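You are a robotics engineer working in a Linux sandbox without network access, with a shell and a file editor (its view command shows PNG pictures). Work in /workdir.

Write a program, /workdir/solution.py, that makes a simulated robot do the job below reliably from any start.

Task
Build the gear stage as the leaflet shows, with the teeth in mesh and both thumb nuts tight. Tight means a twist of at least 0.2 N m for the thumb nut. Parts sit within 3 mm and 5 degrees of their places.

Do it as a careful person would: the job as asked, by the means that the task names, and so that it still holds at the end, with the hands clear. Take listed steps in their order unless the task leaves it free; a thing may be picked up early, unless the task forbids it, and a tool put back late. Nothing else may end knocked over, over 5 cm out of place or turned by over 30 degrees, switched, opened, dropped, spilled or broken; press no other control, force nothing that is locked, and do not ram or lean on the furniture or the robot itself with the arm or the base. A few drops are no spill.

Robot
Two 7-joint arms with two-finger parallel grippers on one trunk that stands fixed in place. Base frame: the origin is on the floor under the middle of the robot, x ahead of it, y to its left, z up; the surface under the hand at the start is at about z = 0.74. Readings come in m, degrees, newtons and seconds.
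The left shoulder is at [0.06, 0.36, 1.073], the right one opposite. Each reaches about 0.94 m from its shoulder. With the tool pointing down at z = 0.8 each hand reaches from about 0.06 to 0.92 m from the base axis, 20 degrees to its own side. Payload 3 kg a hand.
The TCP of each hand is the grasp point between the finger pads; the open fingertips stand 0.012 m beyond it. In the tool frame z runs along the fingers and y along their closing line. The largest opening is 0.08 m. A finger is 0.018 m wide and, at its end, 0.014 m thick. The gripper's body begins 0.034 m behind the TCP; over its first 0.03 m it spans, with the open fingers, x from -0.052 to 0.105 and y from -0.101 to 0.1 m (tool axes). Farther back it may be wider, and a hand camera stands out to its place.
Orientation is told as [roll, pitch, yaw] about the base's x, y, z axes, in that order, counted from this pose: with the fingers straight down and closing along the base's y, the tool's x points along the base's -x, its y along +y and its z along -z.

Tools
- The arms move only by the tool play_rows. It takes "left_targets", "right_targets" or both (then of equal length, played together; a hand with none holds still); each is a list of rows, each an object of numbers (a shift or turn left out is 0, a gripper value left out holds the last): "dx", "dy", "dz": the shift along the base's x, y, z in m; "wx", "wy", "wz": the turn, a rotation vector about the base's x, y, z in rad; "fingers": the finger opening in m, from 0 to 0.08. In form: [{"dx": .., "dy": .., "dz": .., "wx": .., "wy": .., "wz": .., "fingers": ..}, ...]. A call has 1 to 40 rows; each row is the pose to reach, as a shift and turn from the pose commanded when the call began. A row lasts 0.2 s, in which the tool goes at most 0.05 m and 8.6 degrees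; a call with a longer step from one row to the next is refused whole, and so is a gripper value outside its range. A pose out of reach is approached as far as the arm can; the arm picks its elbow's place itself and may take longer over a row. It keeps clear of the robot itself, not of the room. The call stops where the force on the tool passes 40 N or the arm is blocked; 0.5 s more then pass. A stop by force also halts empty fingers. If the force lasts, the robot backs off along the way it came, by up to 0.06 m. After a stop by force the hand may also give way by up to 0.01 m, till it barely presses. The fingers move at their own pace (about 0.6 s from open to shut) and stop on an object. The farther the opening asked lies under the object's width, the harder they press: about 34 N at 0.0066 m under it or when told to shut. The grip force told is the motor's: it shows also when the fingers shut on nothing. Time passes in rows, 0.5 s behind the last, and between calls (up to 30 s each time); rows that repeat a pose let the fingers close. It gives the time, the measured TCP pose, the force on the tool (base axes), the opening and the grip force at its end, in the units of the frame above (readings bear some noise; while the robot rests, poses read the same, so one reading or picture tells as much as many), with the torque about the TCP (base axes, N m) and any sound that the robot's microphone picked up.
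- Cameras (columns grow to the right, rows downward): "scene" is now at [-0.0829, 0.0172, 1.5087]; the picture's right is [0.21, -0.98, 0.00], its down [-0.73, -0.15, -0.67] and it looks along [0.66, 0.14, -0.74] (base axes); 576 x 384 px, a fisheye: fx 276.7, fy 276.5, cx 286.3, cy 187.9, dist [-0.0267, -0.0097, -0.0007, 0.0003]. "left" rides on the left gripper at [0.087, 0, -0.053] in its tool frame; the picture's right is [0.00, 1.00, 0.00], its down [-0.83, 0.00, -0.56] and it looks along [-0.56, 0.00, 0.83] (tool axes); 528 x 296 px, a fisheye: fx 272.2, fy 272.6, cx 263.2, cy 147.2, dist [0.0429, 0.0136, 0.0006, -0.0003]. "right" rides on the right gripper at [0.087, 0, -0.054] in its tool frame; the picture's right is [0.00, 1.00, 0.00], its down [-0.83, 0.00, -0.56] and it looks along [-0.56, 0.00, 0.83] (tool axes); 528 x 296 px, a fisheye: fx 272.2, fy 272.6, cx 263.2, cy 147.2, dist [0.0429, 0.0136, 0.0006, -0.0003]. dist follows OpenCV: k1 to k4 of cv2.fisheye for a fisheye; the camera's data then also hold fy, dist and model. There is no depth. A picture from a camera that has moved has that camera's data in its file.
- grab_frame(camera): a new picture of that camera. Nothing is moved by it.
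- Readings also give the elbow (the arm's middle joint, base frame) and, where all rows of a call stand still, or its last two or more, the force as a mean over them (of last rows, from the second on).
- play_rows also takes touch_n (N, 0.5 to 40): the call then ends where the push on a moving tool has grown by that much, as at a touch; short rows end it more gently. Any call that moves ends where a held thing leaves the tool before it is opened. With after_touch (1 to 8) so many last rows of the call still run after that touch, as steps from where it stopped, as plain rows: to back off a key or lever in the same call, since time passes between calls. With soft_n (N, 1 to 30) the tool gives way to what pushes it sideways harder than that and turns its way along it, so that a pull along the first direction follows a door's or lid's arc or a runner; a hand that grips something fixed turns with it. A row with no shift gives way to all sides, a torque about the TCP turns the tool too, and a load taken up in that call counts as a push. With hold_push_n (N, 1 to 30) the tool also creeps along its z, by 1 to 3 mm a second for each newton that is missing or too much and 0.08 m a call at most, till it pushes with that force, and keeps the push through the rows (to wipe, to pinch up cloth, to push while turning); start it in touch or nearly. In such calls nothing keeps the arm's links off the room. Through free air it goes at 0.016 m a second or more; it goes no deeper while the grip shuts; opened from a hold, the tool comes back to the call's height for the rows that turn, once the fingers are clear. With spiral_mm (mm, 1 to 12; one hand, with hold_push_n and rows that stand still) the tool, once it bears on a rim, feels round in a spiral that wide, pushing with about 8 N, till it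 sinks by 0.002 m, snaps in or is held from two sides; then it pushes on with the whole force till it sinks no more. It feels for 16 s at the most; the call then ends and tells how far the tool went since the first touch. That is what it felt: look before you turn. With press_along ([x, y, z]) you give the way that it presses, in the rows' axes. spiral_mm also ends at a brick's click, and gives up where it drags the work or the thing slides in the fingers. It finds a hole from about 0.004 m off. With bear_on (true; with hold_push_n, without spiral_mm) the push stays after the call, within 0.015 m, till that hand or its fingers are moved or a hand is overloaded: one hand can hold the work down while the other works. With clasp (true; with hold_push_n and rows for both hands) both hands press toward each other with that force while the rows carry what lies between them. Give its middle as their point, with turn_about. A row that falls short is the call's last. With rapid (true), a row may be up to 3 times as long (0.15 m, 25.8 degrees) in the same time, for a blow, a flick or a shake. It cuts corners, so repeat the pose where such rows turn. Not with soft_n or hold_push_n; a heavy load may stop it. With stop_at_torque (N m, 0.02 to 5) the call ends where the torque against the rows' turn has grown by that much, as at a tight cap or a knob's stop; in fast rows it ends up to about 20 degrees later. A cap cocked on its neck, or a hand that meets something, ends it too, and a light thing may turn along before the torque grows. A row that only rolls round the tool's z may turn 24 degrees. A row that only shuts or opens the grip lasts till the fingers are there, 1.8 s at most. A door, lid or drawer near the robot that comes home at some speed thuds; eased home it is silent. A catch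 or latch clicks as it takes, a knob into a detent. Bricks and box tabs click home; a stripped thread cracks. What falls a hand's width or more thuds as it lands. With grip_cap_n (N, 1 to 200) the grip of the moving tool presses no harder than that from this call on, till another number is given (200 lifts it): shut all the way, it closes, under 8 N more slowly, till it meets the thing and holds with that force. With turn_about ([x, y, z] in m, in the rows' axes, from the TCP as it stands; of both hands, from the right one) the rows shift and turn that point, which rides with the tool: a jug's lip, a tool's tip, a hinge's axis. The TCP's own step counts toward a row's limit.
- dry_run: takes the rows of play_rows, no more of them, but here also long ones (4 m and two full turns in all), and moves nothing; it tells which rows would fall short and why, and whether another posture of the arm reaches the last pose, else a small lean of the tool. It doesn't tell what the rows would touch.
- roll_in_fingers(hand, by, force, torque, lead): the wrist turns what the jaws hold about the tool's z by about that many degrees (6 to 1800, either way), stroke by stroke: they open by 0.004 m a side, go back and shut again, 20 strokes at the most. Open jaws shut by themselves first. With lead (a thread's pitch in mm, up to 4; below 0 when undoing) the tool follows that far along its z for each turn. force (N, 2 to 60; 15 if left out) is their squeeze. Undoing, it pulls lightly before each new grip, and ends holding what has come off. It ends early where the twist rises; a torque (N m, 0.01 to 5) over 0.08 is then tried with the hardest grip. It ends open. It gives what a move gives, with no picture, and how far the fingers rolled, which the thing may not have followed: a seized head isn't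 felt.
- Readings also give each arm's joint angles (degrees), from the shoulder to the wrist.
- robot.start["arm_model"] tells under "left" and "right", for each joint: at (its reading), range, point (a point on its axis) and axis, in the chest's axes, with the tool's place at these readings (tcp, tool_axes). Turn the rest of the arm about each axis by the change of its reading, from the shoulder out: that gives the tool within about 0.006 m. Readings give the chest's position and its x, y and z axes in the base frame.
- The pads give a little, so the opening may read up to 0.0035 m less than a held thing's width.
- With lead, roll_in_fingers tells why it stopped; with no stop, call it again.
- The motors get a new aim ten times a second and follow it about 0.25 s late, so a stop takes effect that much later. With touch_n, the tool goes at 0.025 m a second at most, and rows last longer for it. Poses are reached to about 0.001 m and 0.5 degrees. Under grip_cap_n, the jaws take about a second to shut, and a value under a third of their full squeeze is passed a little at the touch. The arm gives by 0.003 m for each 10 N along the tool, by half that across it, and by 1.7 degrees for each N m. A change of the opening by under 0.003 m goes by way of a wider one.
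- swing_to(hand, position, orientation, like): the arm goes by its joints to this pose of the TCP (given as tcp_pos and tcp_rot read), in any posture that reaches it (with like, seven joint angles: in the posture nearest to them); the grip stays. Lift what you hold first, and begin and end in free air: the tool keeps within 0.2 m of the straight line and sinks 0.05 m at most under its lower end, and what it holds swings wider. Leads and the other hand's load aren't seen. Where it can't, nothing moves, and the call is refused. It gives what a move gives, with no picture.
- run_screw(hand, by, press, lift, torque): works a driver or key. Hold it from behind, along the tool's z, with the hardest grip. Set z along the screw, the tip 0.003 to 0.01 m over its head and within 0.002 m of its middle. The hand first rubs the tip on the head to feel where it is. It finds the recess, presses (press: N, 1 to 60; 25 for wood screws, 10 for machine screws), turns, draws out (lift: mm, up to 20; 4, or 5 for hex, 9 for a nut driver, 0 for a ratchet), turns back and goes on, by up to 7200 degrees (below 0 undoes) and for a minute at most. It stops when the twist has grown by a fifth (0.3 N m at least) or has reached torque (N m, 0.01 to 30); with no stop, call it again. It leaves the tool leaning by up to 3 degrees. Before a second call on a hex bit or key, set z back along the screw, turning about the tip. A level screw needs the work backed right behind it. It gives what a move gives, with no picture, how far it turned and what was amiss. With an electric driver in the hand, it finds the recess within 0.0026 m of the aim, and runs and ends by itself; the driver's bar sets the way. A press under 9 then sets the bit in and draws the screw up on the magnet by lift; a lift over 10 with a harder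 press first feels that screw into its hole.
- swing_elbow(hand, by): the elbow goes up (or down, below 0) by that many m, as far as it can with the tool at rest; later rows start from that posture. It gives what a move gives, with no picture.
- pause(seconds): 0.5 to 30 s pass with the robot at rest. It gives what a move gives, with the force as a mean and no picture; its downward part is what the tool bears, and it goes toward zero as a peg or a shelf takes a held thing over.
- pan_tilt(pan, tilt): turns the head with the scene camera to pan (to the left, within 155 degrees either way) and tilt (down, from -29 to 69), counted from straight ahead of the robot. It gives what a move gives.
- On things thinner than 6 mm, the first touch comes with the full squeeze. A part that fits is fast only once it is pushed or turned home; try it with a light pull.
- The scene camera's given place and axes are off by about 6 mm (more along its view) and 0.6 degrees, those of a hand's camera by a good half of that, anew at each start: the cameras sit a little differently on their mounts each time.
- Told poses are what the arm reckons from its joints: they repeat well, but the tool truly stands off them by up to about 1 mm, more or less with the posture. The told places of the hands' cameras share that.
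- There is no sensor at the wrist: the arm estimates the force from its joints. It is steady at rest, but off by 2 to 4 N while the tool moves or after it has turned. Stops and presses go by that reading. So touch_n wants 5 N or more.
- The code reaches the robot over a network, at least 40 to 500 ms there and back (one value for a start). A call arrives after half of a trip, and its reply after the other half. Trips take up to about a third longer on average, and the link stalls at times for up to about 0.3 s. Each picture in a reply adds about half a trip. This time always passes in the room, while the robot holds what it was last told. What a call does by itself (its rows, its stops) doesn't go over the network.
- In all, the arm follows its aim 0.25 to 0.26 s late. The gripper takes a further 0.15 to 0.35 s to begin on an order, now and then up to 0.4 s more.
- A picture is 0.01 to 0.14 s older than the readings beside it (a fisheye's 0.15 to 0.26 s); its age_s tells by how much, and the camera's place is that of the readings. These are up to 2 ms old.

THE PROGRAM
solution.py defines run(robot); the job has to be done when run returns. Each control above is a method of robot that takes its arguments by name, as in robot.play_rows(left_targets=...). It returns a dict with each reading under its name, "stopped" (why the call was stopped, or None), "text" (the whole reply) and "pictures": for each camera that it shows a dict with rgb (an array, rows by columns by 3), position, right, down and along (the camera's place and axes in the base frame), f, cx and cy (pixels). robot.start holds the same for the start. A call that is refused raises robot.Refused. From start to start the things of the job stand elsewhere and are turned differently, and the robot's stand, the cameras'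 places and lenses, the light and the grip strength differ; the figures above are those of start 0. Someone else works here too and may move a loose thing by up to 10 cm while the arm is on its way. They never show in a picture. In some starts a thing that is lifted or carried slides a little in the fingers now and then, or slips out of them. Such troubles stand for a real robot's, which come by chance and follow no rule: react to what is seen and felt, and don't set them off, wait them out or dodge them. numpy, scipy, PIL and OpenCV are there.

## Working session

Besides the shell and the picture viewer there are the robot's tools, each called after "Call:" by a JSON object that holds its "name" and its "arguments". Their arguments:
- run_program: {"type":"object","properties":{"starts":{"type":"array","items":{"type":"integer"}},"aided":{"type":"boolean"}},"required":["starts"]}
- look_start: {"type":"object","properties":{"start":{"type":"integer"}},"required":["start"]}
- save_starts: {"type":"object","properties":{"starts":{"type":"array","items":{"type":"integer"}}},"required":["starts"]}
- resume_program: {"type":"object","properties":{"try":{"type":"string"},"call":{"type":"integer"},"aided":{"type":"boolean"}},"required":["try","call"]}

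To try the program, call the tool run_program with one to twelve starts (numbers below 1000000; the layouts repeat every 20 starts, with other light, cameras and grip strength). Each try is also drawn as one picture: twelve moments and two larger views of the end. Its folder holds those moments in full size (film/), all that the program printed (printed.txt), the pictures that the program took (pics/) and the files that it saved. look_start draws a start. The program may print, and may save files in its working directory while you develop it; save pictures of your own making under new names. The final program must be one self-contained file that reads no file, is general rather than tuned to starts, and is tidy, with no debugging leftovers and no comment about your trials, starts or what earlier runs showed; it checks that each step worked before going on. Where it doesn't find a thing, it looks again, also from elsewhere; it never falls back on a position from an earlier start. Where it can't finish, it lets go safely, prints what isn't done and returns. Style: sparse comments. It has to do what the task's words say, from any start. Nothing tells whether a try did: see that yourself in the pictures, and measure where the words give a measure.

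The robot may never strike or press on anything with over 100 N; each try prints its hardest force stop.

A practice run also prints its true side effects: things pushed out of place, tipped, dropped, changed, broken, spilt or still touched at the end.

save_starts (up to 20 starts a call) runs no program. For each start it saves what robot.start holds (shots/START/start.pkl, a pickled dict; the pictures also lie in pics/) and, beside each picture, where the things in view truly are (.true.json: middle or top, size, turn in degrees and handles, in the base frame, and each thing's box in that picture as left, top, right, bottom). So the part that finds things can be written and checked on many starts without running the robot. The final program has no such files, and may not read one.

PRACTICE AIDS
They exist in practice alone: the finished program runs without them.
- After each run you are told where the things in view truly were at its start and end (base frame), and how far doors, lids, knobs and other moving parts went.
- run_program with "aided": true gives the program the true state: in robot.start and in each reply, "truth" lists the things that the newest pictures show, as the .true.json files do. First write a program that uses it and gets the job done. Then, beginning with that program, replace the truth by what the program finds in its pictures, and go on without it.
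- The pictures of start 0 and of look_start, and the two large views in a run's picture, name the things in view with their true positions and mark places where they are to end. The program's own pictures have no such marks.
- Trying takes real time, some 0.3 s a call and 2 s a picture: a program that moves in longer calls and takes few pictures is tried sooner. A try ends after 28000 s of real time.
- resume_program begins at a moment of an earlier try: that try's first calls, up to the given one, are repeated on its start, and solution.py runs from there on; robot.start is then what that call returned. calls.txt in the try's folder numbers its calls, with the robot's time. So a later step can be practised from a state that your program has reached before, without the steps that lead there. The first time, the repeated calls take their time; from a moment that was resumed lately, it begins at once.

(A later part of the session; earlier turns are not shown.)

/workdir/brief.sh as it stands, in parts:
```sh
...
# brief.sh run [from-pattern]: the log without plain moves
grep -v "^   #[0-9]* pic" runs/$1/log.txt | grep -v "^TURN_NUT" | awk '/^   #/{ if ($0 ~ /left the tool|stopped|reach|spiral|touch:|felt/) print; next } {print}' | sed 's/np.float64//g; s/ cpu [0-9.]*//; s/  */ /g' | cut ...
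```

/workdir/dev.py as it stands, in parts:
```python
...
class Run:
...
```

```bash
cd /workdir && sed -n '339,378p;440,520p' runs/021_start68/log.txt | sed 's/np.float64//g; s/  */ /g' | grep -v "pic \|TURN_NUT" | cut -c1-150
```

```text
ATTEMPT nut t 491.5
 #219 t496 r [0.5473, -0.3041, 0.8477] [0.6, 0.1, 90.2] 0.08 [0.3, 0.6, -1.6] q3 22.4 
 #221 t500 r [0.5434, -0.3008, 0.8476] [1.0, -0.3, 0.0] 0.08 [1.8, -2.9, -2.0] q3 9.0 
SCAN nut 
 nut 0.50 [ 0.5468 -0.3013 0.757 ] lean 0 err [-0.2 -0.3 -0. ] tilt 0 cpu 0.5
FIT_STANDING nut 1 0.4875 [-0.215 0.0339 -0.9669] err [-0.4 -0.2 -1. ] tilt 0 cpu 0.1
CHOOSE_GRASP right nut 0.0099 True [0. 0. 0.0075] 0.0396 [ 0.5468 -0.3013 0.7645] [-0. -0. -0.] cpu 1.5
 #223 t505 r [0.546, -0.301, 0.8348] [1.0, -0.3, 0.2] 0.04 [0.8, -2.4, -1.5] q3 8.6 
 #224 t506 r [0.5468, -0.3009, 0.7953] [1.0, -0.3, 0.3] 0.04 [1.8, -0.8, -1.7] q3 7.1 
 #225 t510 r {'touch_n': 8} [0.546, -0.3005, 0.7643] [1.0, -0.3, 0.2] 0.04 [-0.7, -0.7, 1.1] q3 5.8 
 #226 t511 r [0.5461, -0.3006, 0.7646] [1.0, -0.3, 0.2] 0.0252 [-0.9, -1.2, 1.1] q3 5.8 
 #227 t513 r [0.5462, -0.3003, 0.8124] [1.0, -0.3, 0.2] 0.0248 [-0.1, -1.5, -1.3] q3 7.7 
 #228 t515 r [0.5048, -0.1687, 0.8699] [0.8, -0.4, 0.0] 0.0248 [-0.2, -2.2, -0.9] q3 13.1 
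FIT_HELD nut 0.3403 [0.0944 0. 0.0634] tip 0.1 err [-0.2 -0.6 0.3] tilt 0 cpu 0.1
KIT 0.5597 0.5064 [0.0846 1.2537 0. ] 0.1418
 #230 t518 r [0.5044, -0.1689, 0.8549] [0.8, -0.3, 0.1] 0.0248 [-1.7, 0.0, 1.0] q3 12.7 
 #231 t520 r {'touch_n': 8} [0.5045, -0.1686, 0.8411] [0.8, -0.4, 0.1] 0.0248 [1.5, -2.6, -0.4] q3 12.1 stopped in row 6 (right hand): the force on th
 #232 t522 r [0.5045, -0.1686, 0.8411] [0.8, -0.4, 0.1] 0.0357 [0.7, -2.3, -0.4] q3 12.1 
 #233 t527 r [0.5048, -0.1684, 0.8413] [0.7, 0.0, 156.1] 0.0357 [-2.0, 1.6, 0.0] q3 36.6 
 #234 t529 r [0.5049, -0.1684, 0.8414] [0.6, 0.0, 155.8] 0.0357 [-2.1, 1.6, 0.8] q3 36.6 
 #235 t530 r {'grip_cap_n': 28} [0.5049, -0.1683, 0.8414] [0.7, 0.0, 155.8] 0.0252 [-1.6, 2.1, 0.6] q3 36.6 
 #236 t533 r [0.5053, -0.1689, 0.841] [0.6, -0.2, -19.7] 0.0251 [3.6, -1.4, -0.5] q3 7.5 
 #237 t535 r [0.5042, -0.1687, 0.841] [0.6, -0.2, -19.2] 0.0371 [0.7, -2.4, -0.5] q3 7.7 
 #238 t537 r [0.5046, -0.1681, 0.8409] [0.8, -0.1, 156.1] 0.0371 [-1.4, -0.1, -2.0] q3 35.4 
 #239 t539 r {'grip_cap_n': 28} [0.5045, -0.1683, 0.8409] [0.8, -0.1, 155.9] 0.0249 [-1.4, 0.2, -1.7] q3 35.4 
 #240 t542 r [0.5051, -0.1686, 0.8404] [0.6, -0.3, -19.5] 0.0248 [4.5, -2.3, -0.7] q3 6.5 
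 #241 t544 r [0.5047, -0.1686, 0.8403] [0.6, -0.3, -19.0] 0.0367 [-0.4, -2.3, -0.7] q3 6.7 
 #242 t546 r [0.5044, -0.1684, 0.8401] [0.7, 0.0, 156.2] 0.0367 [-2.8, 2.2, -1.2] q3 36.8 
 #243 t548 r {'grip_cap_n': 28} [0.5045, -0.1682, 0.84] [0.8, -0.1, 155.7] 0.0248 [-2.9, 1.9, -1.1] q3 36.7 
 #244 t550 r [0.5055, -0.1689, 0.8394] [0.8, -0.1, -19.5] 0.0248 [5.2, -2.5, -2.4] q3 7.8 
 #245 t552 r [0.5045, -0.1687, 0.8393] [0.9, -0.1, -19.1] 0.0369 [0.7, -0.9, -2.2] q3 8.0 
 #246 t555 r [0.5046, -0.1685, 0.8391] [1.1, -0.2, 156.4] 0.0369 [-1.8, 0.5, -0.8] q3 35.6 
 #247 t557 r {'grip_cap_n': 28} [0.5045, -0.1682, 0.8393] [0.8, -0.4, 155.9] 0.025 [-0.8, 2.4, 0.0] q3 35.7 
 #248 t560 r [0.5055, -0.169, 0.8387] [0.9, -0.1, -19.3] 0.025 [5.4, -1.0, -1.9] q3 6.6 
 #297 t664 r [0.504, -0.1687, 0.8337] [0.7, -0.3, -25.4] 0.0248 [0.5, -2.5, -2.2] q3 4.9 
 #298 t665 r [0.504, -0.1687, 0.8337] [0.7, -0.3, -26.1] 0.0367 [1.1, -1.9, -1.6] q3 4.8 
 #299 t667 r {'grip_cap_n': 28} [0.504, -0.1687, 0.8337] [0.7, -0.3, -26.1] 0.0248 [1.0, -2.4, -0.9] q3 4.8 
 #300 t668 r [0.5038, -0.1686, 0.8337] [0.6, -0.3, -27.8] 0.0248 [-0.2, -2.4, -0.6] q3 4.4 
 #301 t670 r [0.5052, -0.1687, 0.8339] [0.7, -0.3, -28.4] 0.0367 [0.4, -1.9, -0.7] q3 4.3 
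 #302 t671 r [0.5043, -0.1686, 0.864] [0.6, -0.3, -28.4] 0.0367 [1.5, -2.9, -3.0] q3 4.8 
FIT_STANDING nut 1 0.3788 [-0.3757 0.6599 -0.2673] err [-0.7 0.5 -0.3] tilt 0 cpu 0.1
DONE nut
ATTEMPT nut t 671.2
 #304 t675 r [0.7028, -0.0564, 0.8412] [0.5, -0.2, -30.1] 0.0798 [1.9, -2.1, -1.4] q3 3.6 
 #306 t680 r [0.7037, -0.0615, 0.8409] [0.6, 0.0, 60.2] 0.0798 [-0.8, -0.4, 0.3] q3 19.7 
SCAN nut 
 nut 0.38 [ 0.7059 -0.0593 0.7483] lean 11 err [-0.1 -0.3 -1.7] tilt 12 cpu 0.9
FIT_STANDING nut 1 0.4029 [ 0.0105 0.0225 -0.1696] err [-0. -0.3 -1.9] tilt 12 cpu 0.1
CHOOSE_GRASP right nut 0.3927 True [0. 0. 0.0075] 0.0396 [ 0.7073 -0.0593 0.7556] [ 0. 10.7767 -0.3972] cpu 7.0
 #308 t695 r [0.7068, -0.0583, 0.8264] [0.7, 10.8, -0.7] 0.0397 [-0.5, -1.4, -1.1] q3 10.4 
 #309 t696 r [0.7072, -0.059, 0.7866] [0.7, 10.8, -0.5] 0.0397 [0.1, -1.2, -0.3] q3 9.9 
 #310 t700 r {'touch_n': 8} [0.7073, -0.0588, 0.756] [0.7, 10.8, -0.5] 0.0397 [0.9, 0.0, 0.1] q3 9.6 
 #311 t702 r [0.7073, -0.0589, 0.7559] [0.7, 10.8, -0.5] 0.0248 [1.2, -0.1, 0.0] q3 9.6 
 #312 t703 r [0.7072, -0.0588, 0.8022] [0.7, 10.8, -0.5] 0.0248 [-0.8, 0.3, -1.9] q3 9.9 
 #313 t705 r [0.6341, -0.0812, 0.8246] [0.6, 0.0, 0.2] 0.0248 [-0.3, -0.7, -1.0] q3 10.3 
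 #314 t707 r [0.6348, -0.081, 0.7813] [0.7, 0.1, 0.2] 0.0248 [0.2, -1.2, -1.1] q3 9.3 
 #315 t709 r {'touch_n': 6} [0.635, -0.081, 0.7638] [0.7, 0.1, 0.2] 0.0248 [0.5, 1.4, 1.2] q3 8.8 stopped in row 7 (right hand): the force on the tool
 #316 t711 r [0.635, -0.081, 0.7637] [0.7, 0.1, 0.2] 0.0357 [0.4, 1.4, 1.1] q3 8.8 
 #317 t714 r [0.6343, -0.0815, 0.8648] [0.7, -0.1, 0.2] 0.0357 [0.6, 1.8, 0.3] q3 10.8 
AGAIN nut
ATTEMPT nut t 713.5
 #318 t715 r [0.6314, -0.0809, 0.8468] [0.7, -0.1, 0.2] 0.08 [0.0, 0.7, 0.8] q3 10.5 
 #320 t719 r [0.6343, -0.0837, 0.8469] [0.7, -0.2, 90.4] 0.08 [-1.5, 3.4, 1.0] q3 26.5 
SCAN nut 
 nut 0.49 [ 0.6334 -0.081 0.757 ] lean 0 err [-0.6 -1. -0. ] tilt 0 cpu 0.4
FIT_STANDING nut 1 0.4727 [-0.0625 -0.1811 -0.2638] err [-0.7 -1.2 -0.3] tilt 0 cpu 0.0
CHOOSE_GRASP right nut 0.437 False [0.006 0. 0.0065] 0.0396 [ 0.6334 -0.075 0.7635] [-0. 0. 90.] cpu 5.4
 #322 t728 r [0.6333, -0.0744, 0.8333] [0.8, -0.2, 90.0] 0.0401 [-2.8, 1.4, 2.0] q3 25.8 
 #323 t729 r [0.633, -0.0741, 0.7935] [0.9, -0.2, 90.0] 0.0401 [-2.7, 2.6, 0.9] q3 23.7 
 #324 t732 r {'touch_n': 8} [0.6335, -0.0746, 0.7633] [0.8, -0.2, 90.0] 0.0401 [-0.2, -1.1, 0.5] q3 22.0 
 #325 t734 r [0.6331, -0.0747, 0.7634] [0.8, -0.2, 90.0] 0.0248 [-0.3, 0.5, 0.0] q3 22.0 
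 #326 t736 r [0.6334, -0.0746, 0.7992] [0.9, -0.2, 90.0] 0.0248 [-0.3, 0.3, 0.9] q3 23.9 
 #327 t737 r [0.6362, -0.0757, 0.8236] [0.8, -0.3, 75.3] 0.0248 [0.5, -0.2, 0.1] q3 22.3 
 #328 t739 r [0.6363, -0.0757, 0.7799] [0.8, -0.3, 75.4] 0.0248 [1.2, 0.3, -0.1] q3 20.3 
 #329 t742 r {'touch_n': 6} [0.6361, -0.0746, 0.7634] [0.8, -0.3, 74.9] 0.0248 [-2.8, 0.7, -0.1] q3 19.4 stopped in row 7 (right hand): the force on t
 #330 t743 r [0.6361, -0.0746, 0.7634] [0.8, -0.3, 74.9] 0.0357 [-2.7, 0.7, 0.3] q3 19.4 
 #331 t745 r [0.6361, -0.0757, 0.8642] [0.8, -0.3, 74.9] 0.0357 [-0.7, 0.6, -0.1] q3 23.8 
AGAIN nut
ATTEMPT nut t 745.2
 #332 t747 r [0.6327, -0.0829, 0.8475] [0.9, -0.3, 74.9] 0.0796 [-1.3, 0.0, -0.2] q3 23.2 
 #334 t752 r [0.6306, -0.0793, 0.8478] [0.6, -0.2, -15.3] 0.0796 [0.4, -2.4, 0.6] q3 5.8 
SCAN nut 
 nut 0.48 [ 0.6341 -0.081 0.757 ] lean 0 err [ 0.1 -1. -0. ] tilt 0 cpu 0.4
FIT_STANDING nut 1 0.4636 [-0.2539 -0.1088 -0.2678] err [-0.1 -1.1 -0.3] tilt 0 cpu 0.0
CHOOSE_GRASP right nut 0.0779 True [0. 0. 0.0075] 0.0396 [ 0.6341 -0.081 0.7645] [ 0. -0. -15.] cpu 6.3
 #336 t761 r [0.6336, -0.0808, 0.8344] [0.5, 0.0, -15.0] 0.0397 [0.4, -1.9, 0.4] q3 5.7 
 #337 t762 r [0.6339, -0.0801, 0.7944] [0.5, 0.0, -15.0] 0.0397 [1.8, -1.0, 0.3] q3 5.1 
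 #338 t766 r {'touch_n': 8} [0.6339, -0.0802, 0.7638] [0.5, 0.0, -15.0] 0.0397 [-0.3, -1.0, 1.0] q3 4.7 
 #339 t768 r [0.6338, -0.0804, 0.7638] [0.5, 0.0, -15.0] 0.0248 [-0.4, -1.1, 0.5] q3 4.7 
 #340 t769 r [0.6334, -0.0806, 0.8] [0.6, -0.2, -15.0] 0.0248 [-1.3, -1.2, -0.2] q3 5.0 
 #341 t771 r [0.5055, 0.0065, 0.8689] [0.6, -0.2, -15.1] 0.0248 [-0.6, -0.9, 0.1] q3 7.9 
FIT_HELD nut 0.427 [ 0.0173 0. -0.6731] tip 0.0 err [ 0.5 -1.4 0.1] tilt 0 cpu 0.1
KIT 0.6244 0.4507 [ 0.4223 -1.378 0. ] 0.1765
 #343 t774 r [0.5049, 0.008, 0.8546] [0.6, -0.2, -15.0] 0.0248 [-1.6, -1.0, -1.0] q3 7.7 
 #344 t776 r {'touch_n': 8} [0.5048, 0.0076, 0.845] [0.6, -0.2, -15.0] 0.0248 [0.1, 0.3, -0.2] q3 7.5 stopped in row 5 (right hand): the force on the 
FIT_HELD nut 0.4249 [0.0063 0. 0.018 ] tip 0.0 err [-1.2 -0.3 0.2] tilt 0 cpu 0.1
 #346 t794 r {'hold_push_n': 10, 'spiral_mm': 4, 'press_along': [0, 0, -1]} [0.5008, 0.0074, 0.8394] [0.0, -0.3, -15.6] 0.0248 [-3.0, -0.5, 9.3] q3 6.
 #347 t795 r {'touch_n': 8} [0.5008, 0.0074, 0.8394] [0.0, -0.3, -15.6] 0.0248 [-5.7, -1.0, 12.7] q3 6.9 
 #348 t798 r [0.5008, 0.0074, 0.8394] [0.0, -0.3, -15.6] 0.0357 [-0.2, 0.6, -0.8] q3 6.9 
 #349 t804 r [0.5011, 0.0055, 0.8367] [-0.4, 0.2, 157.0] 0.0357 [-3.7, 3.8, -0.8] q3 37.9 
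 #350 t805 r [0.5017, 0.0053, 0.8378] [-0.4, 0.3, 172.6] 0.0357 [-3.5, 4.6, 0.2] q3 40.7 
 #351 t806 r [0.5018, 0.005, 0.8376] [-0.4, 0.3, 172.4] 0.0357 [-3.4, 4.9, 0.1] q3 40.6 
 #352 t808 r {'grip_cap_n': 28} [0.5017, 0.007, 0.8377] [-0.6, 0.3, 172.5] 0.0252 [-2.9, 8.6, 1.4] q3 40.6 
 #353 t810 r [0.5, 0.0072, 0.8368] [-0.1, 0.4, -2.7] 0.0251 [-4.6, 5.8, -0.3] q3 8.8 
```

```bash
cd /workdir && grep -h -B6 "spiral_mm" runs/01[56]_*/log.txt runs/02[01]_*/log.txt | grep "FIT_HELD\|KIT\|spiral_mm" | sed 's/np.float64//g; s/  */ /g; s/{.hold_push_n.*-1\]}//' | cut -c1-420; grep -c spiral_mm runs/01[56]_*/log.txt runs/02[01]_*/log.txt
```

```text
FIT_HELD bar 0.5731 [ 0.7665 0. -0.8146] tip 0.4 err [-0.5 -1.1 1. ] tilt 0 cpu 0.1
KIT 0.5425 0.5176 [0.0985 0.8757 0. ] -0.2521
FIT_HELD bar 0.62 [-0.2266 0. 0.1446] tip 0.2 err [ 0.1 -1.5 0.4] tilt 0 cpu 0.1
 #215 t424 r  [0.4058, 0.02, 0.8192] [-0.2, 0.6, 89.8] 0.0276 [-0.9, -3.6, 9.0] q3 27.6 the right tool went since the first touch: [0.0004, 0.0, -0.0006]
FIT_HELD pin 0.4488 [ 0.0997 0. -0.3059] tip 0.6 err [-0.1 0.8 -0.5] tilt 0 cpu 0.2
KIT 0.527 0.5162 [0.0602 0.4102 0. ] -0.0047
FIT_HELD pin 0.4249 [0.1231 0. 0.0183] tip 0.3 err [-0.3 0.7 0.1] tilt 1 cpu 0.2
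 #70 t132 l  [0.4061, -0.0302, 0.8075] [0.0, -0.1, -45.0] 0.0091 [-1.6, 0.9, 1.4] q3 27.5 the left tool went since the first touch: [0.0013, -0.0011, -0.0001] | stopped in row 3 (left hand): it sank and bears again, or is held from two sides; the commanded pose is now the measured one
FIT_HELD pin 0.4377 [ 0.3423 0. -0.5732] tip 0.7 err [-0.4 1.5 0.6] tilt 0 cpu 0.1
KIT 0.5751 0.5223 [0.1384 0.0868 0. ] -0.157
FIT_HELD pin 0.2844 [ 0.0342 0. -3.0151] tip 0.0 err [-0. 1.7 3.3] tilt 0 cpu 0.2
 #54 t109 l  [0.5543, 0.0628, 0.8077] [0.5, -0.2, -89.7] 0.0091 [0.9, -0.7, 1.2] q3 17.1 the left tool went since the first touch: [-0.0005, 0.0, -0.0112] | stopped in row 3 (left hand): it sank and bears again, or is held from two sides; the commanded pose is now the measured one
FIT_HELD pin 0.4093 [0.4452 0. 0.0531] tip 1.2 err [ 0.2 0.5 -1. ] tilt 0 cpu 0.1
KIT 0.595 0.5635 [0.0853 0.4009 0. ] -0.1029
FIT_HELD pin 0.3524 [-0.0456 0. -0.0126] tip 0.1 err [ 0.1 -0.2 -0.4] tilt 1 cpu 0.2
 #74 t139 l  [0.5553, 0.0198, 0.8075] [-0.2, -0.8, -44.9] 0.0091 [-0.3, -0.4, 0.7] q3 10.7 the left tool went since the first touch: [0.0002, -0.0003, -0.0109] | stopped in row 3 (left hand): it sank and bears again, or is held from two sides; the commanded pose is now the measured one
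FIT_HELD pin 0.4183 [ 0.196 0. -0.638] tip 0.7 err [-0.7 2.3 0.8] tilt 0 cpu 0.1
KIT 0.5384 0.447 [0.4271 0.5436 0. ] 0.011
FIT_HELD pin 0.4164 [-0.0052 0. -0.1409] tip 0.1 err [-0.4 2.8 1.2] tilt 0 cpu 0.1
 #70 t130 l  [0.555, 0.0216, 0.808] [0.1, -1.0, -44.5] 0.0092 [-0.6, -0.4, 2.0] q3 12.5 the left tool went since the first touch: [0.0001, 0.0, -0.0112] | stopped in row 3 (left hand): it sank and bears again, or is held from two sides; the commanded pose is now the measured one
FIT_HELD bar 0.6052 [ 1.5326 0. -0.957 ] tip 0.7 err [-0.3 -1. 0.7] tilt 0 cpu 0.2
KIT 0.6255 0.5466 [-0.3587 1.4591 0. ] -0.0211
FIT_HELD bar 0.5725 [ 0.1094 0. -0.0209] tip 0.1 err [-0.4 -1.2 0.6] tilt 0 cpu 0.1
 #245 t416 r  [0.5558, 0.0213, 0.8199] [0.2, 1.6, 90.1] 0.0278 [1.3, 0.4, -1.1] q3 37.9 the right tool went since the first touch: [0.0001, -0.0014, -0.0221] | stopped in row 3 (right hand): it sank and bears again, or is held from two sides; the commanded pose is now the measured one
FIT_HELD pin 0.3078 [ 0.0982 0. -0.5604] tip 0.3 err [-0.2 0.9 -0.1] tilt 0 cpu 0.2
KIT 0.4838 0.4726 [ 0.2216 -0.1523 0. ] 0.0547
FIT_HELD pin 0.1652 [-0.0622 0. -0.34 ] tip 0.2 err [0.1 0.4 0.8] tilt 0 cpu 0.2
 #54 t116 l  [0.4039, -0.0377, 0.8067] [1.1, -0.3, -104.6] 0.0094 [1.4, 0.2, -1.2] q3 29.4 the left tool went since the first touch: [-0.0016, 0.0001, -0.0009] | stopped in row 3 (left hand): it sank and bears again, or is held from two sides; the commanded pose is now the measured one
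FIT_HELD pin 0.3974 [ 0.5271 0. -0.7224] tip 1.1 err [ 0.4 -0.6 -0.3] tilt 0 cpu 0.1
KIT 0.5259 0.4926 [ 0.2314 -0.3088 0. ] -0.054
FIT_HELD pin 0.354 [0.0991 0. 1.941 ] tip 0.1 err [ 0.4 0.1 -1.7] tilt 1 cpu 0.1
 #55 t106 l  [0.4549, -0.0885, 0.8072] [0.2, -0.6, -104.5] 0.0095 [-0.1, 2.0, 1.0] q3 50.1 the left tool went since the first touch: [-0.0006, 0.0001, -0.0112] | stopped in row 3 (left hand): it sank and bears again, or is held from two sides; the commanded pose is now the measured one
FIT_HELD pin 0.4281 [0.1033 0. 0.3561] tip 0.5 err [-0.1 -0.6 -0.6] tilt 0 cpu 0.1
KIT 0.5576 0.3797 [0.7149 0.0014 0. ] 0.022
FIT_HELD pin 0.4006 [0.2518 0. 0.3605] tip 1.4 err [-1. -0.5 -1. ] tilt 1 cpu 0.1
 #71 t158 l  [0.4044, -0.0825, 0.8078] [0.8, -1.0, -44.6] 0.0091 [-0.3, 3.0, 0.9] q3 43.4 the left tool went since the first touch: [0.0003, -0.0015, -0.0004] | stopped in row 3 (left hand): it sank and bears again, or is held from two sides; the commanded pose is now the measured one
FIT_HELD pinion 0.4441 [ 0.1182 0. -0.0289] tip 0.1 err [-1.1 -0.7 -0.2] tilt 0 cpu 0.1
KIT 0.5916 0.5839 [ 0.1166 -0.3206 0. ] 0.0661
FIT_HELD pinion 0.2604 [ 0.0276 0. -0.0855] tip 0.0 err [-1.1 -0.8 -0.4] tilt 0 cpu 0.1
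 #106 t231 l  [0.4047, -0.0379, 0.7901] [-0.2, -0.4, -60.1] 0.0308 [0.1, 1.4, -2.2] q3 40.9 the left tool went since the first touch: [0.0004, 0.0013, 0.0] | stopped in row 3 (left hand): it sank and bears again, or is held from two sides; the commanded pose is now the measured one
FIT_HELD pin 0.376 [ 0.2138 0. -0.3137] tip 0.4 err [-0.3 1.1 0.4] tilt 0 cpu 0.1
KIT 0.5621 0.5286 [ 0.0984 -0.5334 0. ] 0.0422
FIT_HELD pin 0.1275 [-0.2234 0. -0.3339] tip 0.6 err [0.1 0.7 0.3] tilt 0 cpu 0.1
 #55 t134 l  [0.5549, 0.0628, 0.8073] [-0.4, -0.2, -89.7] 0.0093 [2.0, 1.0, -1.2] q3 42.7 the left tool went since the first touch: [-0.0008, 0.0002, -0.0005] | stopped in row 3 (left hand): it sank and bears again, or is held from two sides; the commanded pose is now the measured one
FIT_HELD pin 0.4803 [ 0.2963 0. -1.8336] tip 0.7 err [-0.5 0.5 0.7] tilt 0 cpu 0.1
KIT 0.5815 0.4766 [0.4216 0.4646 0. ] -0.0474
FIT_HELD pin 0.4229 [0.5833 0. 0.0478] tip 1.2 err [-0.8 0.9 0.2] tilt 1 cpu 0.1
 #74 t167 l  [0.5544, 0.0207, 0.8063] [-0.1, -1.1, -45.1] 0.0093 [-0.2, 0.1, 0.6] q3 35.5 the left tool went since the first touch: [-0.0003, 0.0004, -0.011] | stopped in row 3 (left hand): it sank and bears again, or is held from two sides; the commanded pose is now the measured one
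FIT_HELD pin 0.5192 [0.177 0. 0.1995] tip 0.3 err [0.5 1.8 0.8] tilt 0 cpu 0.1
KIT 0.5716 0.5588 [0.0671 0.3296 0. ] -0.0104
FIT_HELD pin 0.3465 [0.0926 0. 0.0341] tip 0.2 err [0. 2. 0.7] tilt 0 cpu 0.1
 #144 t337 l  [0.5538, -0.0212, 0.8086] [1.4, -0.1, -89.5] 0.0093 [1.6, 1.2, -0.4] q3 34.7 the left tool went since the first touch: [-0.0015, 0.0001, -0.0003] | stopped in row 3 (left hand): it sank and bears again, or is held from two sides; the commanded pose is now the measured one
FIT_HELD pin 0.4588 [ 0.2154 0. -0.5056] tip 0.6 err [ 0.4 0. -0.3] tilt 0 cpu 0.1
KIT 0.5335 0.4771 [ 0.1784 -0.5563 0. ] -0.1207
FIT_HELD pin 0.4057 [ 0.6331 0. -0.1456] tip 1.4 err [ 0.7 1.7 -0.5] tilt 0 cpu 0.1
 #55 t133 l  [0.4047, -0.0364, 0.8068] [0.9, -0.2, -104.7] 0.0092 [1.0, 0.6, 1.6] q3 52.3 the left tool went since the first touch: [-0.001, 0.0005, -0.0001] | stopped in row 3 (left hand): it sank and bears again, or is held from two sides; the commanded pose is now the measured one
FIT_HELD pin 0.4275 [0.0775 0. 0.3296] tip 0.5 err [0.2 0.5 0.7] tilt 0 cpu 0.1
KIT 0.579 0.37 [0.6956 0.5635 0. ] -0.1449
FIT_HELD pin 0.3944 [-0.0009 0. 0.1185] tip 0.4 err [-0.6 0.3 0.2] tilt 0 cpu 0.1
 #71 t150 l  [0.5039, -0.0805, 0.8079] [0.7, -1.3, -44.6] 0.0093 [2.2, 1.0, -0.6] q3 38.0 the left tool went since the first touch: [-0.0006, -0.0006, -0.0005] | stopped in row 3 (left hand): it sank and bears again, or is held from two sides; the commanded pose is now the measured one
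FIT_HELD nut 0.427 [ 0.0173 0. -0.6731] tip 0.0 err [ 0.5 -1.4 0.1] tilt 0 cpu 0.1
KIT 0.6244 0.4507 [ 0.4223 -1.378 0. ] 0.1765
FIT_HELD nut 0.4249 [0.0063 0. 0.018 ] tip 0.0 err [-1.2 -0.3 0.2] tilt 0 cpu 0.1
 #346 t794 r  [0.5008, 0.0074, 0.8394] [0.0, -0.3, -15.6] 0.0248 [-3.0, -0.5, 9.3] q3 6.9 the right tool went since the first touch: [-0.0039, 0.0003, -0.0007]
FIT_HELD bar 0.5921 [ 1.0327 0. -1.0731] tip 0.6 err [ 0. -0.6 0.4] tilt 0 cpu 0.1
KIT 0.6188 0.6091 [ 0.1024 -4.8408 0. ] -0.1168
FIT_HELD bar 0.563 [-0.2109 -0. 0.1058] tip 0.1 err [-0.4 -0.4 0.5] tilt 0 cpu 0.1
 #228 t480 r  [0.4044, 0.0207, 0.8197] [-0.2, 0.9, 90.0] 0.0278 [-0.7, -0.5, -1.3] q3 40.4 the right tool went since the first touch: [0.0, -0.0015, -0.022] | stopped in row 3 (right hand): it sank and bears again, or is held from two sides; the commanded pose is now the measured one
FIT_HELD pin 0.5093 [ 0.1626 0. -1.3362] tip 0.5 err [-0.3 0.2 -0.3] tilt 0 cpu 0.2
KIT 0.4717 0.4619 [-0.0684 -0.1981 0. ] -0.0376
FIT_HELD pin 0.3821 [0.1209 0. 0.3078] tip 0.4 err [-0.1 1. -0.3] tilt 0 cpu 0.1
 #55 t104 l  [0.4037, 0.0133, 0.8065] [0.9, -0.4, -104.9] 0.0095 [2.4, 0.5, -0.8] q3 52.2 the left tool went since the first touch: [-0.001, 0.0007, -0.0004] | stopped in row 3 (left hand): it sank and bears again, or is held from two sides; the commanded pose is now the measured one
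FIT_HELD bar 0.5496 [ 1.8063 0. -0.0675] tip 0.8 err [-0.4 2.2 -0.5] tilt 0 cpu 0.1
KIT 0.4609 0.4365 [0.2857 0.5195 0. ] 0.0095
FIT_HELD bar 0.5943 [-0.2195 -0. 0.1192] tip 0.3 err [-0.5 1.6 0.1] tilt 0 cpu 0.1
 #242 t520 l  [0.4052, -0.03, 0.8199] [-0.1, 0.9, -89.8] 0.0277 [0.5, 0.0, -0.5] q3 36.7 the left tool went since the first touch: [-0.0006, 0.0027, -0.0221] | stopped in row 3 (left hand): it sank and bears again, or is held from two sides; the commanded pose is now the measured one
runs/015_start26/log.txt:0
runs/015_start5/log.txt:1
runs/016_start26/log.txt:0
runs/016_start40/log.txt:1
runs/016_start41/log.txt:0
runs/016_start42/log.txt:2
runs/016_start51/log.txt:2
runs/016_start55/log.txt:1
runs/020_start43/log.txt:1
runs/020_start49/log.txt:0
runs/020_start52/log.txt:0
runs/020_start57/log.txt:0
runs/021_start61/log.txt:2
runs/021_start62/log.txt:3
runs/021_start63/log.txt:0
runs/021_start64/log.txt:1
runs/021_start67/log.txt:0
runs/021_start68/log.txt:2
runs/021_start69/log.txt:1
runs/021_start70/log.txt:0
runs/021_start72/log.txt:0
runs/021_start73/log.txt:0
runs/021_start74/log.txt:2
runs/021_start76/log.txt:0
```

```bash
cd /workdir && awk '/ATTEMPT nut/{c++} c>=1' runs/021_start76/log.txt | sed 's/np.float64//g; s/  */ /g' | grep -v "pic \|TURN_NUT" | awk 'NR<=32 || (NR>=100 && NR<=135)' | cut -c1-140
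```

```text
ATTEMPT nut t 597.0
 #233 t601 l [0.4238, -0.0709, 0.8476] [0.1, 0.2, -90.1] 0.0797 [0.7, -0.3, -0.9] q3 47.6 
 #235 t606 l [0.4206, -0.0742, 0.847] [-0.1, 0.2, 0.1] 0.0797 [-2.1, -2.2, -1.2] q3 32.1 
SCAN nut 
 nut 0.53 [ 0.4236 -0.0736 0.757 ] lean 0 err [ 0.6 0.4 -0. ] tilt 0 cpu 0.8
FIT_STANDING nut 1 0.5232 [ 0.1711 0.0384 -1.0963] err [ 0.8 0.5 -1.1] tilt 0 cpu 0.1
CHOOSE_GRASP left nut 0.027 True [0. 0. 0.0075] 0.0396 [ 0.4236 -0.0736 0.7645] [0. 0. 0.] cpu 1.7
 #237 t613 l [0.4232, -0.0736, 0.8343] [-0.1, 0.3, -0.1] 0.0396 [-2.3, -3.8, -0.7] q3 30.8 
 #238 t615 l [0.4238, -0.0744, 0.794] [0.0, 0.3, -0.1] 0.0396 [-1.3, -3.3, -1.0] q3 27.0 
 #239 t618 l {'touch_n': 8} [0.4238, -0.0734, 0.7643] [0.0, 0.3, -0.1] 0.0396 [-0.1, -0.2, 1.7] q3 24.1 
 #240 t620 l [0.4239, -0.0734, 0.7648] [0.0, 0.3, 0.0] 0.0255 [-0.3, 0.2, 1.5] q3 24.1 
 #241 t621 l [0.424, -0.0733, 0.8001] [0.0, 0.3, 0.0] 0.0255 [0.4, 0.3, -1.4] q3 27.1 
 #242 t624 l [0.5058, 0.0318, 0.8692] [-0.1, 0.3, -0.1] 0.0255 [-0.6, -0.1, -1.4] q3 32.5 
FIT_HELD nut 0.4022 [0.1128 0. 0.8613] tip 0.1 err [ 0.7 -0.2 -1.2] tilt 0 cpu 0.1
KIT 0.6554 0.5876 [-0.1241 0.781 0. ] 0.0225
 #244 t626 l [0.5056, 0.0319, 0.856] [0.0, 0.2, 0.0] 0.0255 [-1.2, 0.3, 0.7] q3 31.2 
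 #245 t629 l {'touch_n': 8} [0.5058, 0.0317, 0.8411] [0.0, 0.2, 0.0] 0.0255 [-0.4, -1.2, 0.3] q3 29.8 stopped in row 7 (left hand): the forc
 #246 t631 l [0.5058, 0.0317, 0.8411] [0.0, 0.2, 0.0] 0.0365 [-0.6, -1.3, 0.3] q3 29.8 
 #247 t632 l [0.5058, 0.0319, 0.8408] [0.0, 0.3, 5.9] 0.0365 [-0.6, -1.4, -0.4] q3 28.6 
 #248 t633 l [0.5058, 0.0318, 0.8409] [0.0, 0.2, 5.8] 0.0365 [-0.5, -1.4, -0.3] q3 28.7 
 #249 t635 l {'grip_cap_n': 28} [0.5058, 0.0318, 0.8409] [0.0, 0.2, 5.8] 0.0252 [-0.4, -1.5, -0.3] q3 28.7 
 #250 t638 l [0.5045, 0.0317, 0.8401] [-0.1, 0.2, -169.2] 0.0252 [-3.7, 6.0, 0.8] q3 56.9 
 #251 t640 l [0.5046, 0.0318, 0.8402] [-0.1, 0.3, -169.2] 0.0361 [3.5, 3.9, 0.6] q3 56.8 
 #252 t643 l [0.5058, 0.0323, 0.8404] [-0.1, 0.4, 6.6] 0.0361 [0.2, -1.0, -1.4] q3 28.3 
 #253 t644 l {'grip_cap_n': 28} [0.5059, 0.0318, 0.8405] [0.0, 0.4, 6.0] 0.0254 [0.1, -1.1, -1.1] q3 28.4 
 #254 t647 l [0.5043, 0.0318, 0.8399] [-0.1, 0.2, -169.4] 0.0254 [-2.2, 2.0, -0.1] q3 56.8 
 #255 t649 l [0.5044, 0.0318, 0.84] [-0.1, 0.2, -169.5] 0.0364 [3.7, 3.3, -0.3] q3 56.7 
 #256 t652 l [0.506, 0.0317, 0.8399] [0.0, 0.3, 6.4] 0.0364 [-0.1, -1.3, -1.9] q3 26.8 
 #257 t654 l {'grip_cap_n': 28} [0.5059, 0.0317, 0.84] [0.1, 0.3, 6.1] 0.0255 [-0.6, -0.6, -2.6] q3 26.8 
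 #258 t657 l [0.5044, 0.0316, 0.8394] [0.0, 0.3, -169.3] 0.0255 [0.4, 3.0, -0.1] q3 56.2 
 #259 t658 l [0.5055, 0.0319, 0.8396] [0.1, 0.3, -168.8] 0.0365 [3.7, 2.9, -0.3] q3 56.1 
 #260 t661 l [0.5062, 0.0322, 0.8393] [0.0, 0.4, 6.4] 0.0365 [0.0, -0.3, -1.8] q3 27.2 
 #324 t802 l [0.4563, -0.1211, 0.7656] [0.3, -25.7, -90.3] 0.0359 [-0.6, 0.0, 0.3] q3 35.5 
 #325 t804 l [0.456, -0.1212, 0.8671] [0.4, -25.7, -90.3] 0.0359 [-1.0, -0.4, -2.7] q3 50.4 
AGAIN nut
ATTEMPT nut t 804.0
 #326 t806 l [0.4567, -0.1164, 0.8496] [0.1, 0.3, -90.2] 0.08 [1.3, 0.8, -0.9] q3 42.4 
 #328 t811 l [0.453, -0.1203, 0.8494] [0.3, 0.3, -0.2] 0.08 [0.0, -1.7, -1.9] q3 26.8 
SCAN nut 
 nut 0.50 [ 0.4561 -0.1158 0.757 ] lean 0 err [ 0.1 0.2 -0. ] tilt 0 cpu 0.5
FIT_STANDING nut 1 0.474 [ 0.4532 -0.1702 -0.8578] err [ 0.6 0. -0.9] tilt 0 cpu 0.0
CHOOSE_GRASP left nut 0.0644 True [0. 0. 0.0075] 0.0396 [ 0.4561 -0.1158 0.7645] [ 0. -0. -0.] cpu 1.2
 #330 t816 l [0.4566, -0.116, 0.8342] [0.3, 0.3, -0.3] 0.04 [-0.4, -2.1, -1.1] q3 25.9 
 #331 t817 l [0.4565, -0.1151, 0.7946] [0.4, 0.3, -0.2] 0.04 [-0.9, -3.2, -1.3] q3 24.4 
 #332 t820 l {'touch_n': 8} [0.4562, -0.116, 0.7642] [0.3, 0.3, -0.3] 0.04 [-0.2, -0.5, 0.5] q3 22.4 
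 #333 t822 l [0.4562, -0.1161, 0.7644] [0.3, 0.3, -0.3] 0.025 [-0.4, -0.7, 0.2] q3 22.4 
 #334 t825 l [0.4566, -0.1152, 0.8602] [0.3, 0.4, -0.2] 0.025 [-0.5, 1.1, -1.8] q3 27.5 
 #335 t828 l [0.5061, 0.2082, 0.8694] [0.1, 0.2, 0.1] 0.025 [1.6, -0.1, -0.9] q3 26.0 
FIT_HELD nut 0.3912 [0.0453 0. 0.2947] tip 0.2 err [ 0. 0.2 -0.4] tilt 0 cpu 0.1
KIT 0.6121 0.5907 [ 0.2405 -0.0866 0. ] 0.0218
 #337 t831 l [0.5061, 0.2077, 0.8556] [0.1, 0.2, 0.1] 0.025 [0.5, 1.4, 1.1] q3 25.0 
 #338 t833 l {'touch_n': 8} [0.5064, 0.2076, 0.8407] [0.1, 0.2, 0.1] 0.0248 [0.7, 0.2, 0.1] q3 23.6 stopped in row 6 (left hand): the force 
 #339 t835 l [0.5064, 0.2076, 0.8408] [0.1, 0.2, 0.1] 0.0357 [0.3, 0.1, 0.2] q3 23.6 
 #340 t837 l [0.5063, 0.2079, 0.8409] [0.0, 0.2, 23.5] 0.0357 [-0.4, -2.3, -1.4] q3 19.7 
 #341 t838 l [0.5062, 0.2078, 0.8409] [0.0, 0.2, 23.4] 0.0357 [-0.4, -2.3, -1.4] q3 19.7 
 #342 t840 l {'grip_cap_n': 28} [0.5062, 0.2077, 0.8409] [0.0, 0.2, 23.5] 0.0251 [-0.2, -2.7, -1.5] q3 19.7 
 #343 t843 l [0.5059, 0.2076, 0.8403] [0.0, 0.5, -151.6] 0.0251 [2.3, 4.2, 1.3] q3 48.2 
 #344 t844 l [0.5059, 0.2075, 0.8403] [0.0, 0.5, -151.5] 0.0371 [2.4, 3.9, 0.5] q3 48.2 
 #345 t847 l [0.5059, 0.2078, 0.8408] [-0.1, 0.0, 24.2] 0.0371 [-1.5, -0.9, -2.2] q3 17.3 
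 #346 t849 l {'grip_cap_n': 28} [0.506, 0.2076, 0.8407] [0.0, 0.0, 23.7] 0.0254 [-1.4, -1.4, -2.1] q3 17.4 
 #347 t852 l [0.5058, 0.2078, 0.84] [0.0, 0.2, -151.4] 0.0254 [2.1, 4.2, 0.2] q3 48.4 
 #348 t853 l [0.5058, 0.2078, 0.84] [0.0, 0.2, -151.4] 0.0364 [2.1, 3.4, 0.2] q3 48.4 
 #349 t856 l [0.5061, 0.208, 0.84] [0.0, 0.2, 23.9] 0.0364 [-1.2, -2.0, -1.5] q3 17.3 
 #350 t858 l {'grip_cap_n': 28} [0.5062, 0.208, 0.84] [0.0, 0.2, 23.4] 0.0255 [-1.0, -2.4, -1.5] q3 17.4 
 #351 t860 l [0.5053, 0.2074, 0.8396] [-0.1, 0.2, -151.6] 0.0255 [0.1, 4.3, -0.4] q3 48.3 
 #352 t862 l [0.5063, 0.2077, 0.8395] [-0.1, 0.2, -151.6] 0.0365 [2.2, 3.4, -0.7] q3 48.2 
 #353 t865 l [0.5058, 0.2078, 0.8398] [-0.2, 0.2, 23.8] 0.0365 [-0.2, -1.4, -2.8] q3 17.3 
 #354 t866 l {'grip_cap_n': 28} [0.5062, 0.2078, 0.8395] [0.3, 0.2, 23.6] 0.0254 [-0.4, -1.6, -2.5] q3 17.0 
```

```bash
cd /workdir && sed -n '540,640p' runs/021_start76/log.txt | sed 's/np.float64//g; s/  */ /g' | grep -v "pic " | cut -c1-125 | awk '/^TURN_NUT/{printf " TW %s", $3; next}{printf "\n%s",$0}' | head -75; python3 - <<'E'
from dev import *
for d in ('021_start68','021_start76'):
    R=Run(d); last=None
    for i,(n,side,p,t,r) in enumerate(R.P):
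        for o in t or []:
            if o['name']=='gear plate' and (o['centre'],o['yaw'])!=last: last=(o['centre'],o['yaw']); print(d,i,n,last)
E
```

```text
 #368 t898 l [0.5061, 0.2079, 0.8372] [-0.1, 0.4, -151.4] 0.0361 [1.8, 3.5, -1.6] q3 47.5  TW 0.0
 #369 t901 l [0.5059, 0.2077, 0.837] [-0.1, 0.2, 24.0] 0.0361 [-0.3, -0.6, -1.5] q3 16.5 
 #370 t902 l {'grip_cap_n': 28} [0.5059, 0.2079, 0.837] [-0.1, 0.3, 23.7] 0.0254 [-1.3, 0.1, -1.6] q3 16.5 
 #371 t905 l [0.5052, 0.2077, 0.8361] [-0.1, 0.4, -152.0] 0.0254 [-0.6, 3.9, -0.6] q3 47.2 
 #372 t907 l [0.5062, 0.2078, 0.8362] [0.0, 0.4, -151.5] 0.0364 [3.0, 3.2, -0.9] q3 47.0  TW 0.11
 #373 t909 l [0.5061, 0.2077, 0.8363] [-0.2, 0.0, 23.8] 0.0364 [-1.1, -1.9, -1.9] q3 15.9 
 #374 t911 l {'grip_cap_n': 28} [0.506, 0.2078, 0.8362] [-0.2, 0.0, 23.6] 0.0255 [-1.4, -1.9, -2.3] q3 16.0 
 #375 t914 l [0.5051, 0.2076, 0.8355] [-0.1, 0.3, -151.9] 0.0255 [0.2, 3.3, 0.0] q3 46.9 
 #376 t916 l [0.5062, 0.2077, 0.8356] [-0.1, 0.3, -151.4] 0.0365 [3.0, 3.8, -0.8] q3 46.7  TW -0.05
 #377 t918 l [0.5059, 0.2079, 0.8356] [-0.1, 0.2, 24.0] 0.0365 [0.1, -1.4, -3.0] q3 15.7 
 #378 t920 l {'grip_cap_n': 28} [0.5059, 0.2078, 0.8356] [-0.1, 0.2, 23.5] 0.0254 [0.0, -1.6, -2.9] q3 15.8 
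 #379 t923 l [0.5051, 0.2076, 0.8352] [0.1, 0.1, -151.9] 0.0254 [0.3, 1.9, -1.0] q3 46.9 
 #380 t924 l [0.5062, 0.2079, 0.8352] [0.1, 0.1, -151.5] 0.0363 [2.2, 3.9, -1.2] q3 46.7  TW 0.03
 #381 t927 l [0.506, 0.2079, 0.8346] [0.3, 0.4, 23.9] 0.0363 [-1.1, -1.1, -2.3] q3 15.2 
 #382 t929 l {'grip_cap_n': 28} [0.5061, 0.2079, 0.8345] [0.2, 0.4, 23.5] 0.025 [-1.5, -0.9, -2.0] q3 15.4 
 #383 t932 l [0.5052, 0.2079, 0.8339] [0.0, 0.2, -151.9] 0.0248 [-0.5, 3.4, -0.8] q3 45.4 
 #384 t933 l [0.5056, 0.208, 0.8343] [0.0, 0.3, -151.4] 0.0368 [2.5, 3.3, -1.2] q3 45.3  TW -0.03
 #385 t936 l [0.5064, 0.2079, 0.8345] [0.0, 0.4, 23.9] 0.0368 [0.3, -1.5, -3.6] q3 17.1 
 #386 t938 l {'grip_cap_n': 28} [0.5059, 0.208, 0.8346] [0.0, 0.4, 23.6] 0.025 [-0.4, -0.7, -3.3] q3 17.1 
 #387 t940 l [0.505, 0.2075, 0.834] [-0.1, 0.1, -151.9] 0.025 [0.0, 3.9, -0.7] q3 46.2 
 #388 t942 l [0.5058, 0.2081, 0.8341] [-0.1, 0.0, -151.3] 0.0369 [2.6, 4.2, -1.1] q3 46.0  TW -0.08
 #389 t945 l [0.5055, 0.2082, 0.8343] [0.0, 0.1, 24.1] 0.0369 [-1.0, -2.0, -2.4] q3 14.6 
 #390 t947 l {'grip_cap_n': 28} [0.5055, 0.208, 0.8341] [0.1, 0.1, 23.6] 0.0252 [-0.9, -1.9, -2.4] q3 14.7 
 #391 t949 l [0.5049, 0.2074, 0.8345] [0.2, 0.5, -110.3] 0.0248 [1.7, 2.9, -0.8] q3 37.5 stopped in row 8 (left hand): the fo
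TROUBLE nut the turn was stopped (stopped in row 8 (left hand): the force on the tool passed its limit at 40 N (the readings 
 #392 t951 l [0.5059, 0.2078, 0.8645] [0.4, 0.5, -110.7] 0.0 [2.3, 2.4, -2.1] q3 42.7 
 #393 t953 l [0.5071, 0.1225, 0.8533] [-0.1, -0.1, -105.5] 0.08 [2.3, 2.4, 0.1] q3 39.7 
 #395 t958 l [0.5092, 0.1196, 0.8533] [0.0, 0.0, 164.3] 0.08 [3.0, 3.0, -1.2] q3 55.1 
 #397 t962 l [0.6028, 0.1757, 0.8782] [0.5, -22.1, -150.6] 0.08 [1.3, 2.4, -1.8] q3 50.1 
REFIT_KIT [0.5054 0.1234 0.74 ] 0.3387 cpu 0.8
ATTEMPT nut t 961.5
 #399 t965 l [0.5089, 0.209, 0.9165] [0.3, 0.1, -150.5] 0.08 [2.9, 3.4, -1.6] q3 64.5 
 #401 t969 l [0.5044, 0.2107, 0.9169] [0.0, 0.1, -60.3] 0.08 [1.2, 2.0, -1.3] q3 55.8 
FIT_STANDING nut 2 0.4439 [-0.1292 -0.5826 -1.2251] err [ 0.8 -1.2 -1.2] tilt 0 cpu 0.1
SCAN nut 
 nut 0.49 [0.5048 0.2108 0.8248] lean 0 err [ 0.8 -1.2 -1.2] tilt 0 cpu 0.7
FIT_STANDING nut 1 0.4409 [-0.069 0.2557 0.2537] err [ 0.7 -0.9 -1. ] tilt 0 cpu 0.0
CHOOSE_GRASP left nut 0.4704 True [0. 0. 0.0095] 0.0396 [0.5048 0.2108 0.8343] [ 0. 0. -60.] cpu 3.1
 #403 t976 l [0.5055, 0.2109, 0.9036] [0.0, 0.1, -60.6] 0.04 [1.5, 1.6, -0.5] q3 54.5 
 #404 t977 l [0.5049, 0.2108, 0.8641] [0.0, 0.1, -60.6] 0.04 [1.1, 2.1, -0.6] q3 50.2 
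 #405 t981 l {'touch_n': 8} [0.505, 0.2109, 0.8336] [0.0, 0.1, -60.6] 0.04 [-0.6, -1.0, 1.4] q3 43.4 
 #406 t984 l [0.5054, 0.2112, 0.8328] [-0.1, 0.2, 23.8] 0.04 [-1.6, -4.2, -1.7] q3 29.0 
 #407 t985 l [0.5054, 0.2113, 0.8328] [-0.1, 0.2, 23.6] 0.04 [-1.8, -4.2, -1.4] q3 29.0 
 #408 t987 l {'grip_cap_n': 28} [0.5053, 0.2116, 0.8328] [0.0, 0.2, 23.6] 0.0254 [-0.9, -3.8, -1.5] q3 29.0 
 #409 t988 l [0.5047, 0.2113, 0.8329] [0.1, 0.2, 11.0] 0.0248 [-3.2, -0.7, 0.3] q3 30.8 stopped in row 2 (left hand): the for
TROUBLE nut the turn was stopped (stopped in row 2 (left hand): the force on the tool passed its limit at 40 N (the readings 
 #410 t990 l [0.5049, 0.2115, 0.864] [-0.1, 0.1, 10.8] 0.0 [-1.6, -2.3, -2.5] q3 34.8 
 #411 t992 l [0.5019, 0.1219, 0.8537] [-0.2, 0.1, 14.8] 0.08 [-2.2, -2.9, 0.3] q3 33.1 
 #413 t997 l [0.5044, 0.1273, 0.8536] [0.2, 0.1, -75.1] 0.08 [-0.4, 0.1, -0.3] q3 48.3 
 #415 t1001 l [0.5088, 0.1242, 0.8539] [-0.3, -0.1, -165.3] 0.08 [1.5, 1.7, -0.6] q3 62.8 
REFIT_KIT [0.5047 0.1267 0.74 ] 0.1396 cpu 0.8
ATTEMPT nut t 1001.4
 #417 t1005 l [0.5084, 0.2126, 0.9162] [-0.1, 0.1, -165.1] 0.08 [2.2, -0.3, -1.0] q3 84.7 
 #419 t1009 l [0.5046, 0.2149, 0.9167] [-0.2, -0.2, -74.7] 0.08 [1.1, 0.4, -0.4] q3 80.0 
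FIT_STANDING nut 2 0.4562 [-0.1574 0.5937 -0.8288] err [ 0.3 0.3 -0.8] tilt 0 cpu 0.1
SCAN nut 
 nut 0.51 [0.5043 0.2153 0.8252] lean 0 err [ 0.3 0.3 -0.8] tilt 0 cpu 0.8
FIT_STANDING nut 1 0.4405 [-0.0268 0.0872 0.1482] err [ 0.3 0.4 -0.7] tilt 0 cpu 0.0
CHOOSE_GRASP left nut 0.4017 True [0. 0. 0.0075] 0.0396 [0.5043 0.2153 0.8327] [ 0. 0. -75.] cpu 55.0
 #421 t1042 l [0.5052, 0.2153, 0.9029] [-0.2, -0.2, -75.0] 0.04 [0.5, 0.2, -0.8] q3 72.4 
 #422 t1043 l [0.5043, 0.2155, 0.8627] [-0.2, -0.1, -75.0] 0.04 [0.8, 0.4, 1.2] q3 58.5 
 #423 t1047 l {'touch_n': 8} [0.5044, 0.2154, 0.8329] [-0.2, -0.2, -75.1] 0.04 [-0.3, 0.3, 0.4] q3 50.5 
 #424 t1050 l [0.5047, 0.2152, 0.8336] [0.2, 0.1, 24.4] 0.04 [-2.5, -3.7, -1.9] q3 32.2 
 #425 t1052 l [0.5047, 0.2154, 0.8336] [0.2, 0.1, 24.2] 0.04 [-2.5, -3.7, -1.7] q3 32.2 
 #426 t1053 l {'grip_cap_n': 28} [0.5048, 0.2152, 0.8336] [0.1, 0.1, 24.2] 0.0255 [-2.2, -4.2, -1.5] q3 32.2 
 #427 t1056 l [0.5038, 0.2156, 0.8342] [-0.1, -0.2, -150.6] 0.0252 [-3.7, 2.2, 0.5] q3 62.2 
 #428 t1058 l [0.5038, 0.2156, 0.8342] [-0.1, -0.2, -150.6] 0.0371 [0.0, 1.0, -1.9] q3 62.2  TW -0.16
 #429 t1061 l [0.5044, 0.2149, 0.8338] [-0.2, 0.0, 24.9] 0.0371 [-2.0, -4.4, -1.4] q3 33.0 
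 #430 t1063 l {'grip_cap_n': 28} [0.5038, 0.2157, 0.833] [0.0, 0.1, 24.5] 0.0254 [-3.9, -1.5, -0.5] q3 32.9 
 #431 t1066 l [0.5037, 0.2155, 0.8344] [-0.2, -0.2, -150.7] 0.0251 [-3.7, 4.1, 2.3] q3 62.3 
 #432 t1068 l [0.5037, 0.2155, 0.8344] [-0.2, -0.1, -150.9] 0.0371 [1.7, 0.4, -1.8] q3 62.3  TW 0.08
 #433 t1070 l {'grip_cap_n': 28} [0.5037, 0.2155, 0.8344] [-0.2, -0.1, -150.9] 0.025 [2.2, -0.4, -2.0] q3 62.3 
 #434 t1071 l [0.504, 0.2157, 0.8344] [-0.2, -0.2, -152.3] 0.0251 [-3.1, 3.1, 2.5] q3 62.4 
 #435 t1074 l [0.504, 0.2157, 0.8344] [-0.2, -0.2, -152.4] 0.0371 [1.5, 0.4, -1.5] q3 62.4  TW 0.27
021_start68 0 3 ([0.505, -0.08, 0.79], -90.0)
021_start68 64 303 ([0.505, -0.081, 0.79], -90.0)
021_start68 73 406 ([0.503, -0.08, 0.79], -89.0)
021_start68 78 422 ([0.505, -0.079, 0.801], -90.0)
021_start68 79 431 ([0.505, -0.074, 0.79], -90.0)
021_start76 0 3 ([0.505, 0.12, 0.79], -90.0)
021_start76 78 394 ([0.504, 0.124, 0.79], -90.0)
021_start76 83 412 ([0.504, 0.127, 0.79], -90.0)
021_start76 88 437 ([0.504, 0.129, 0.79], -91.0)
```

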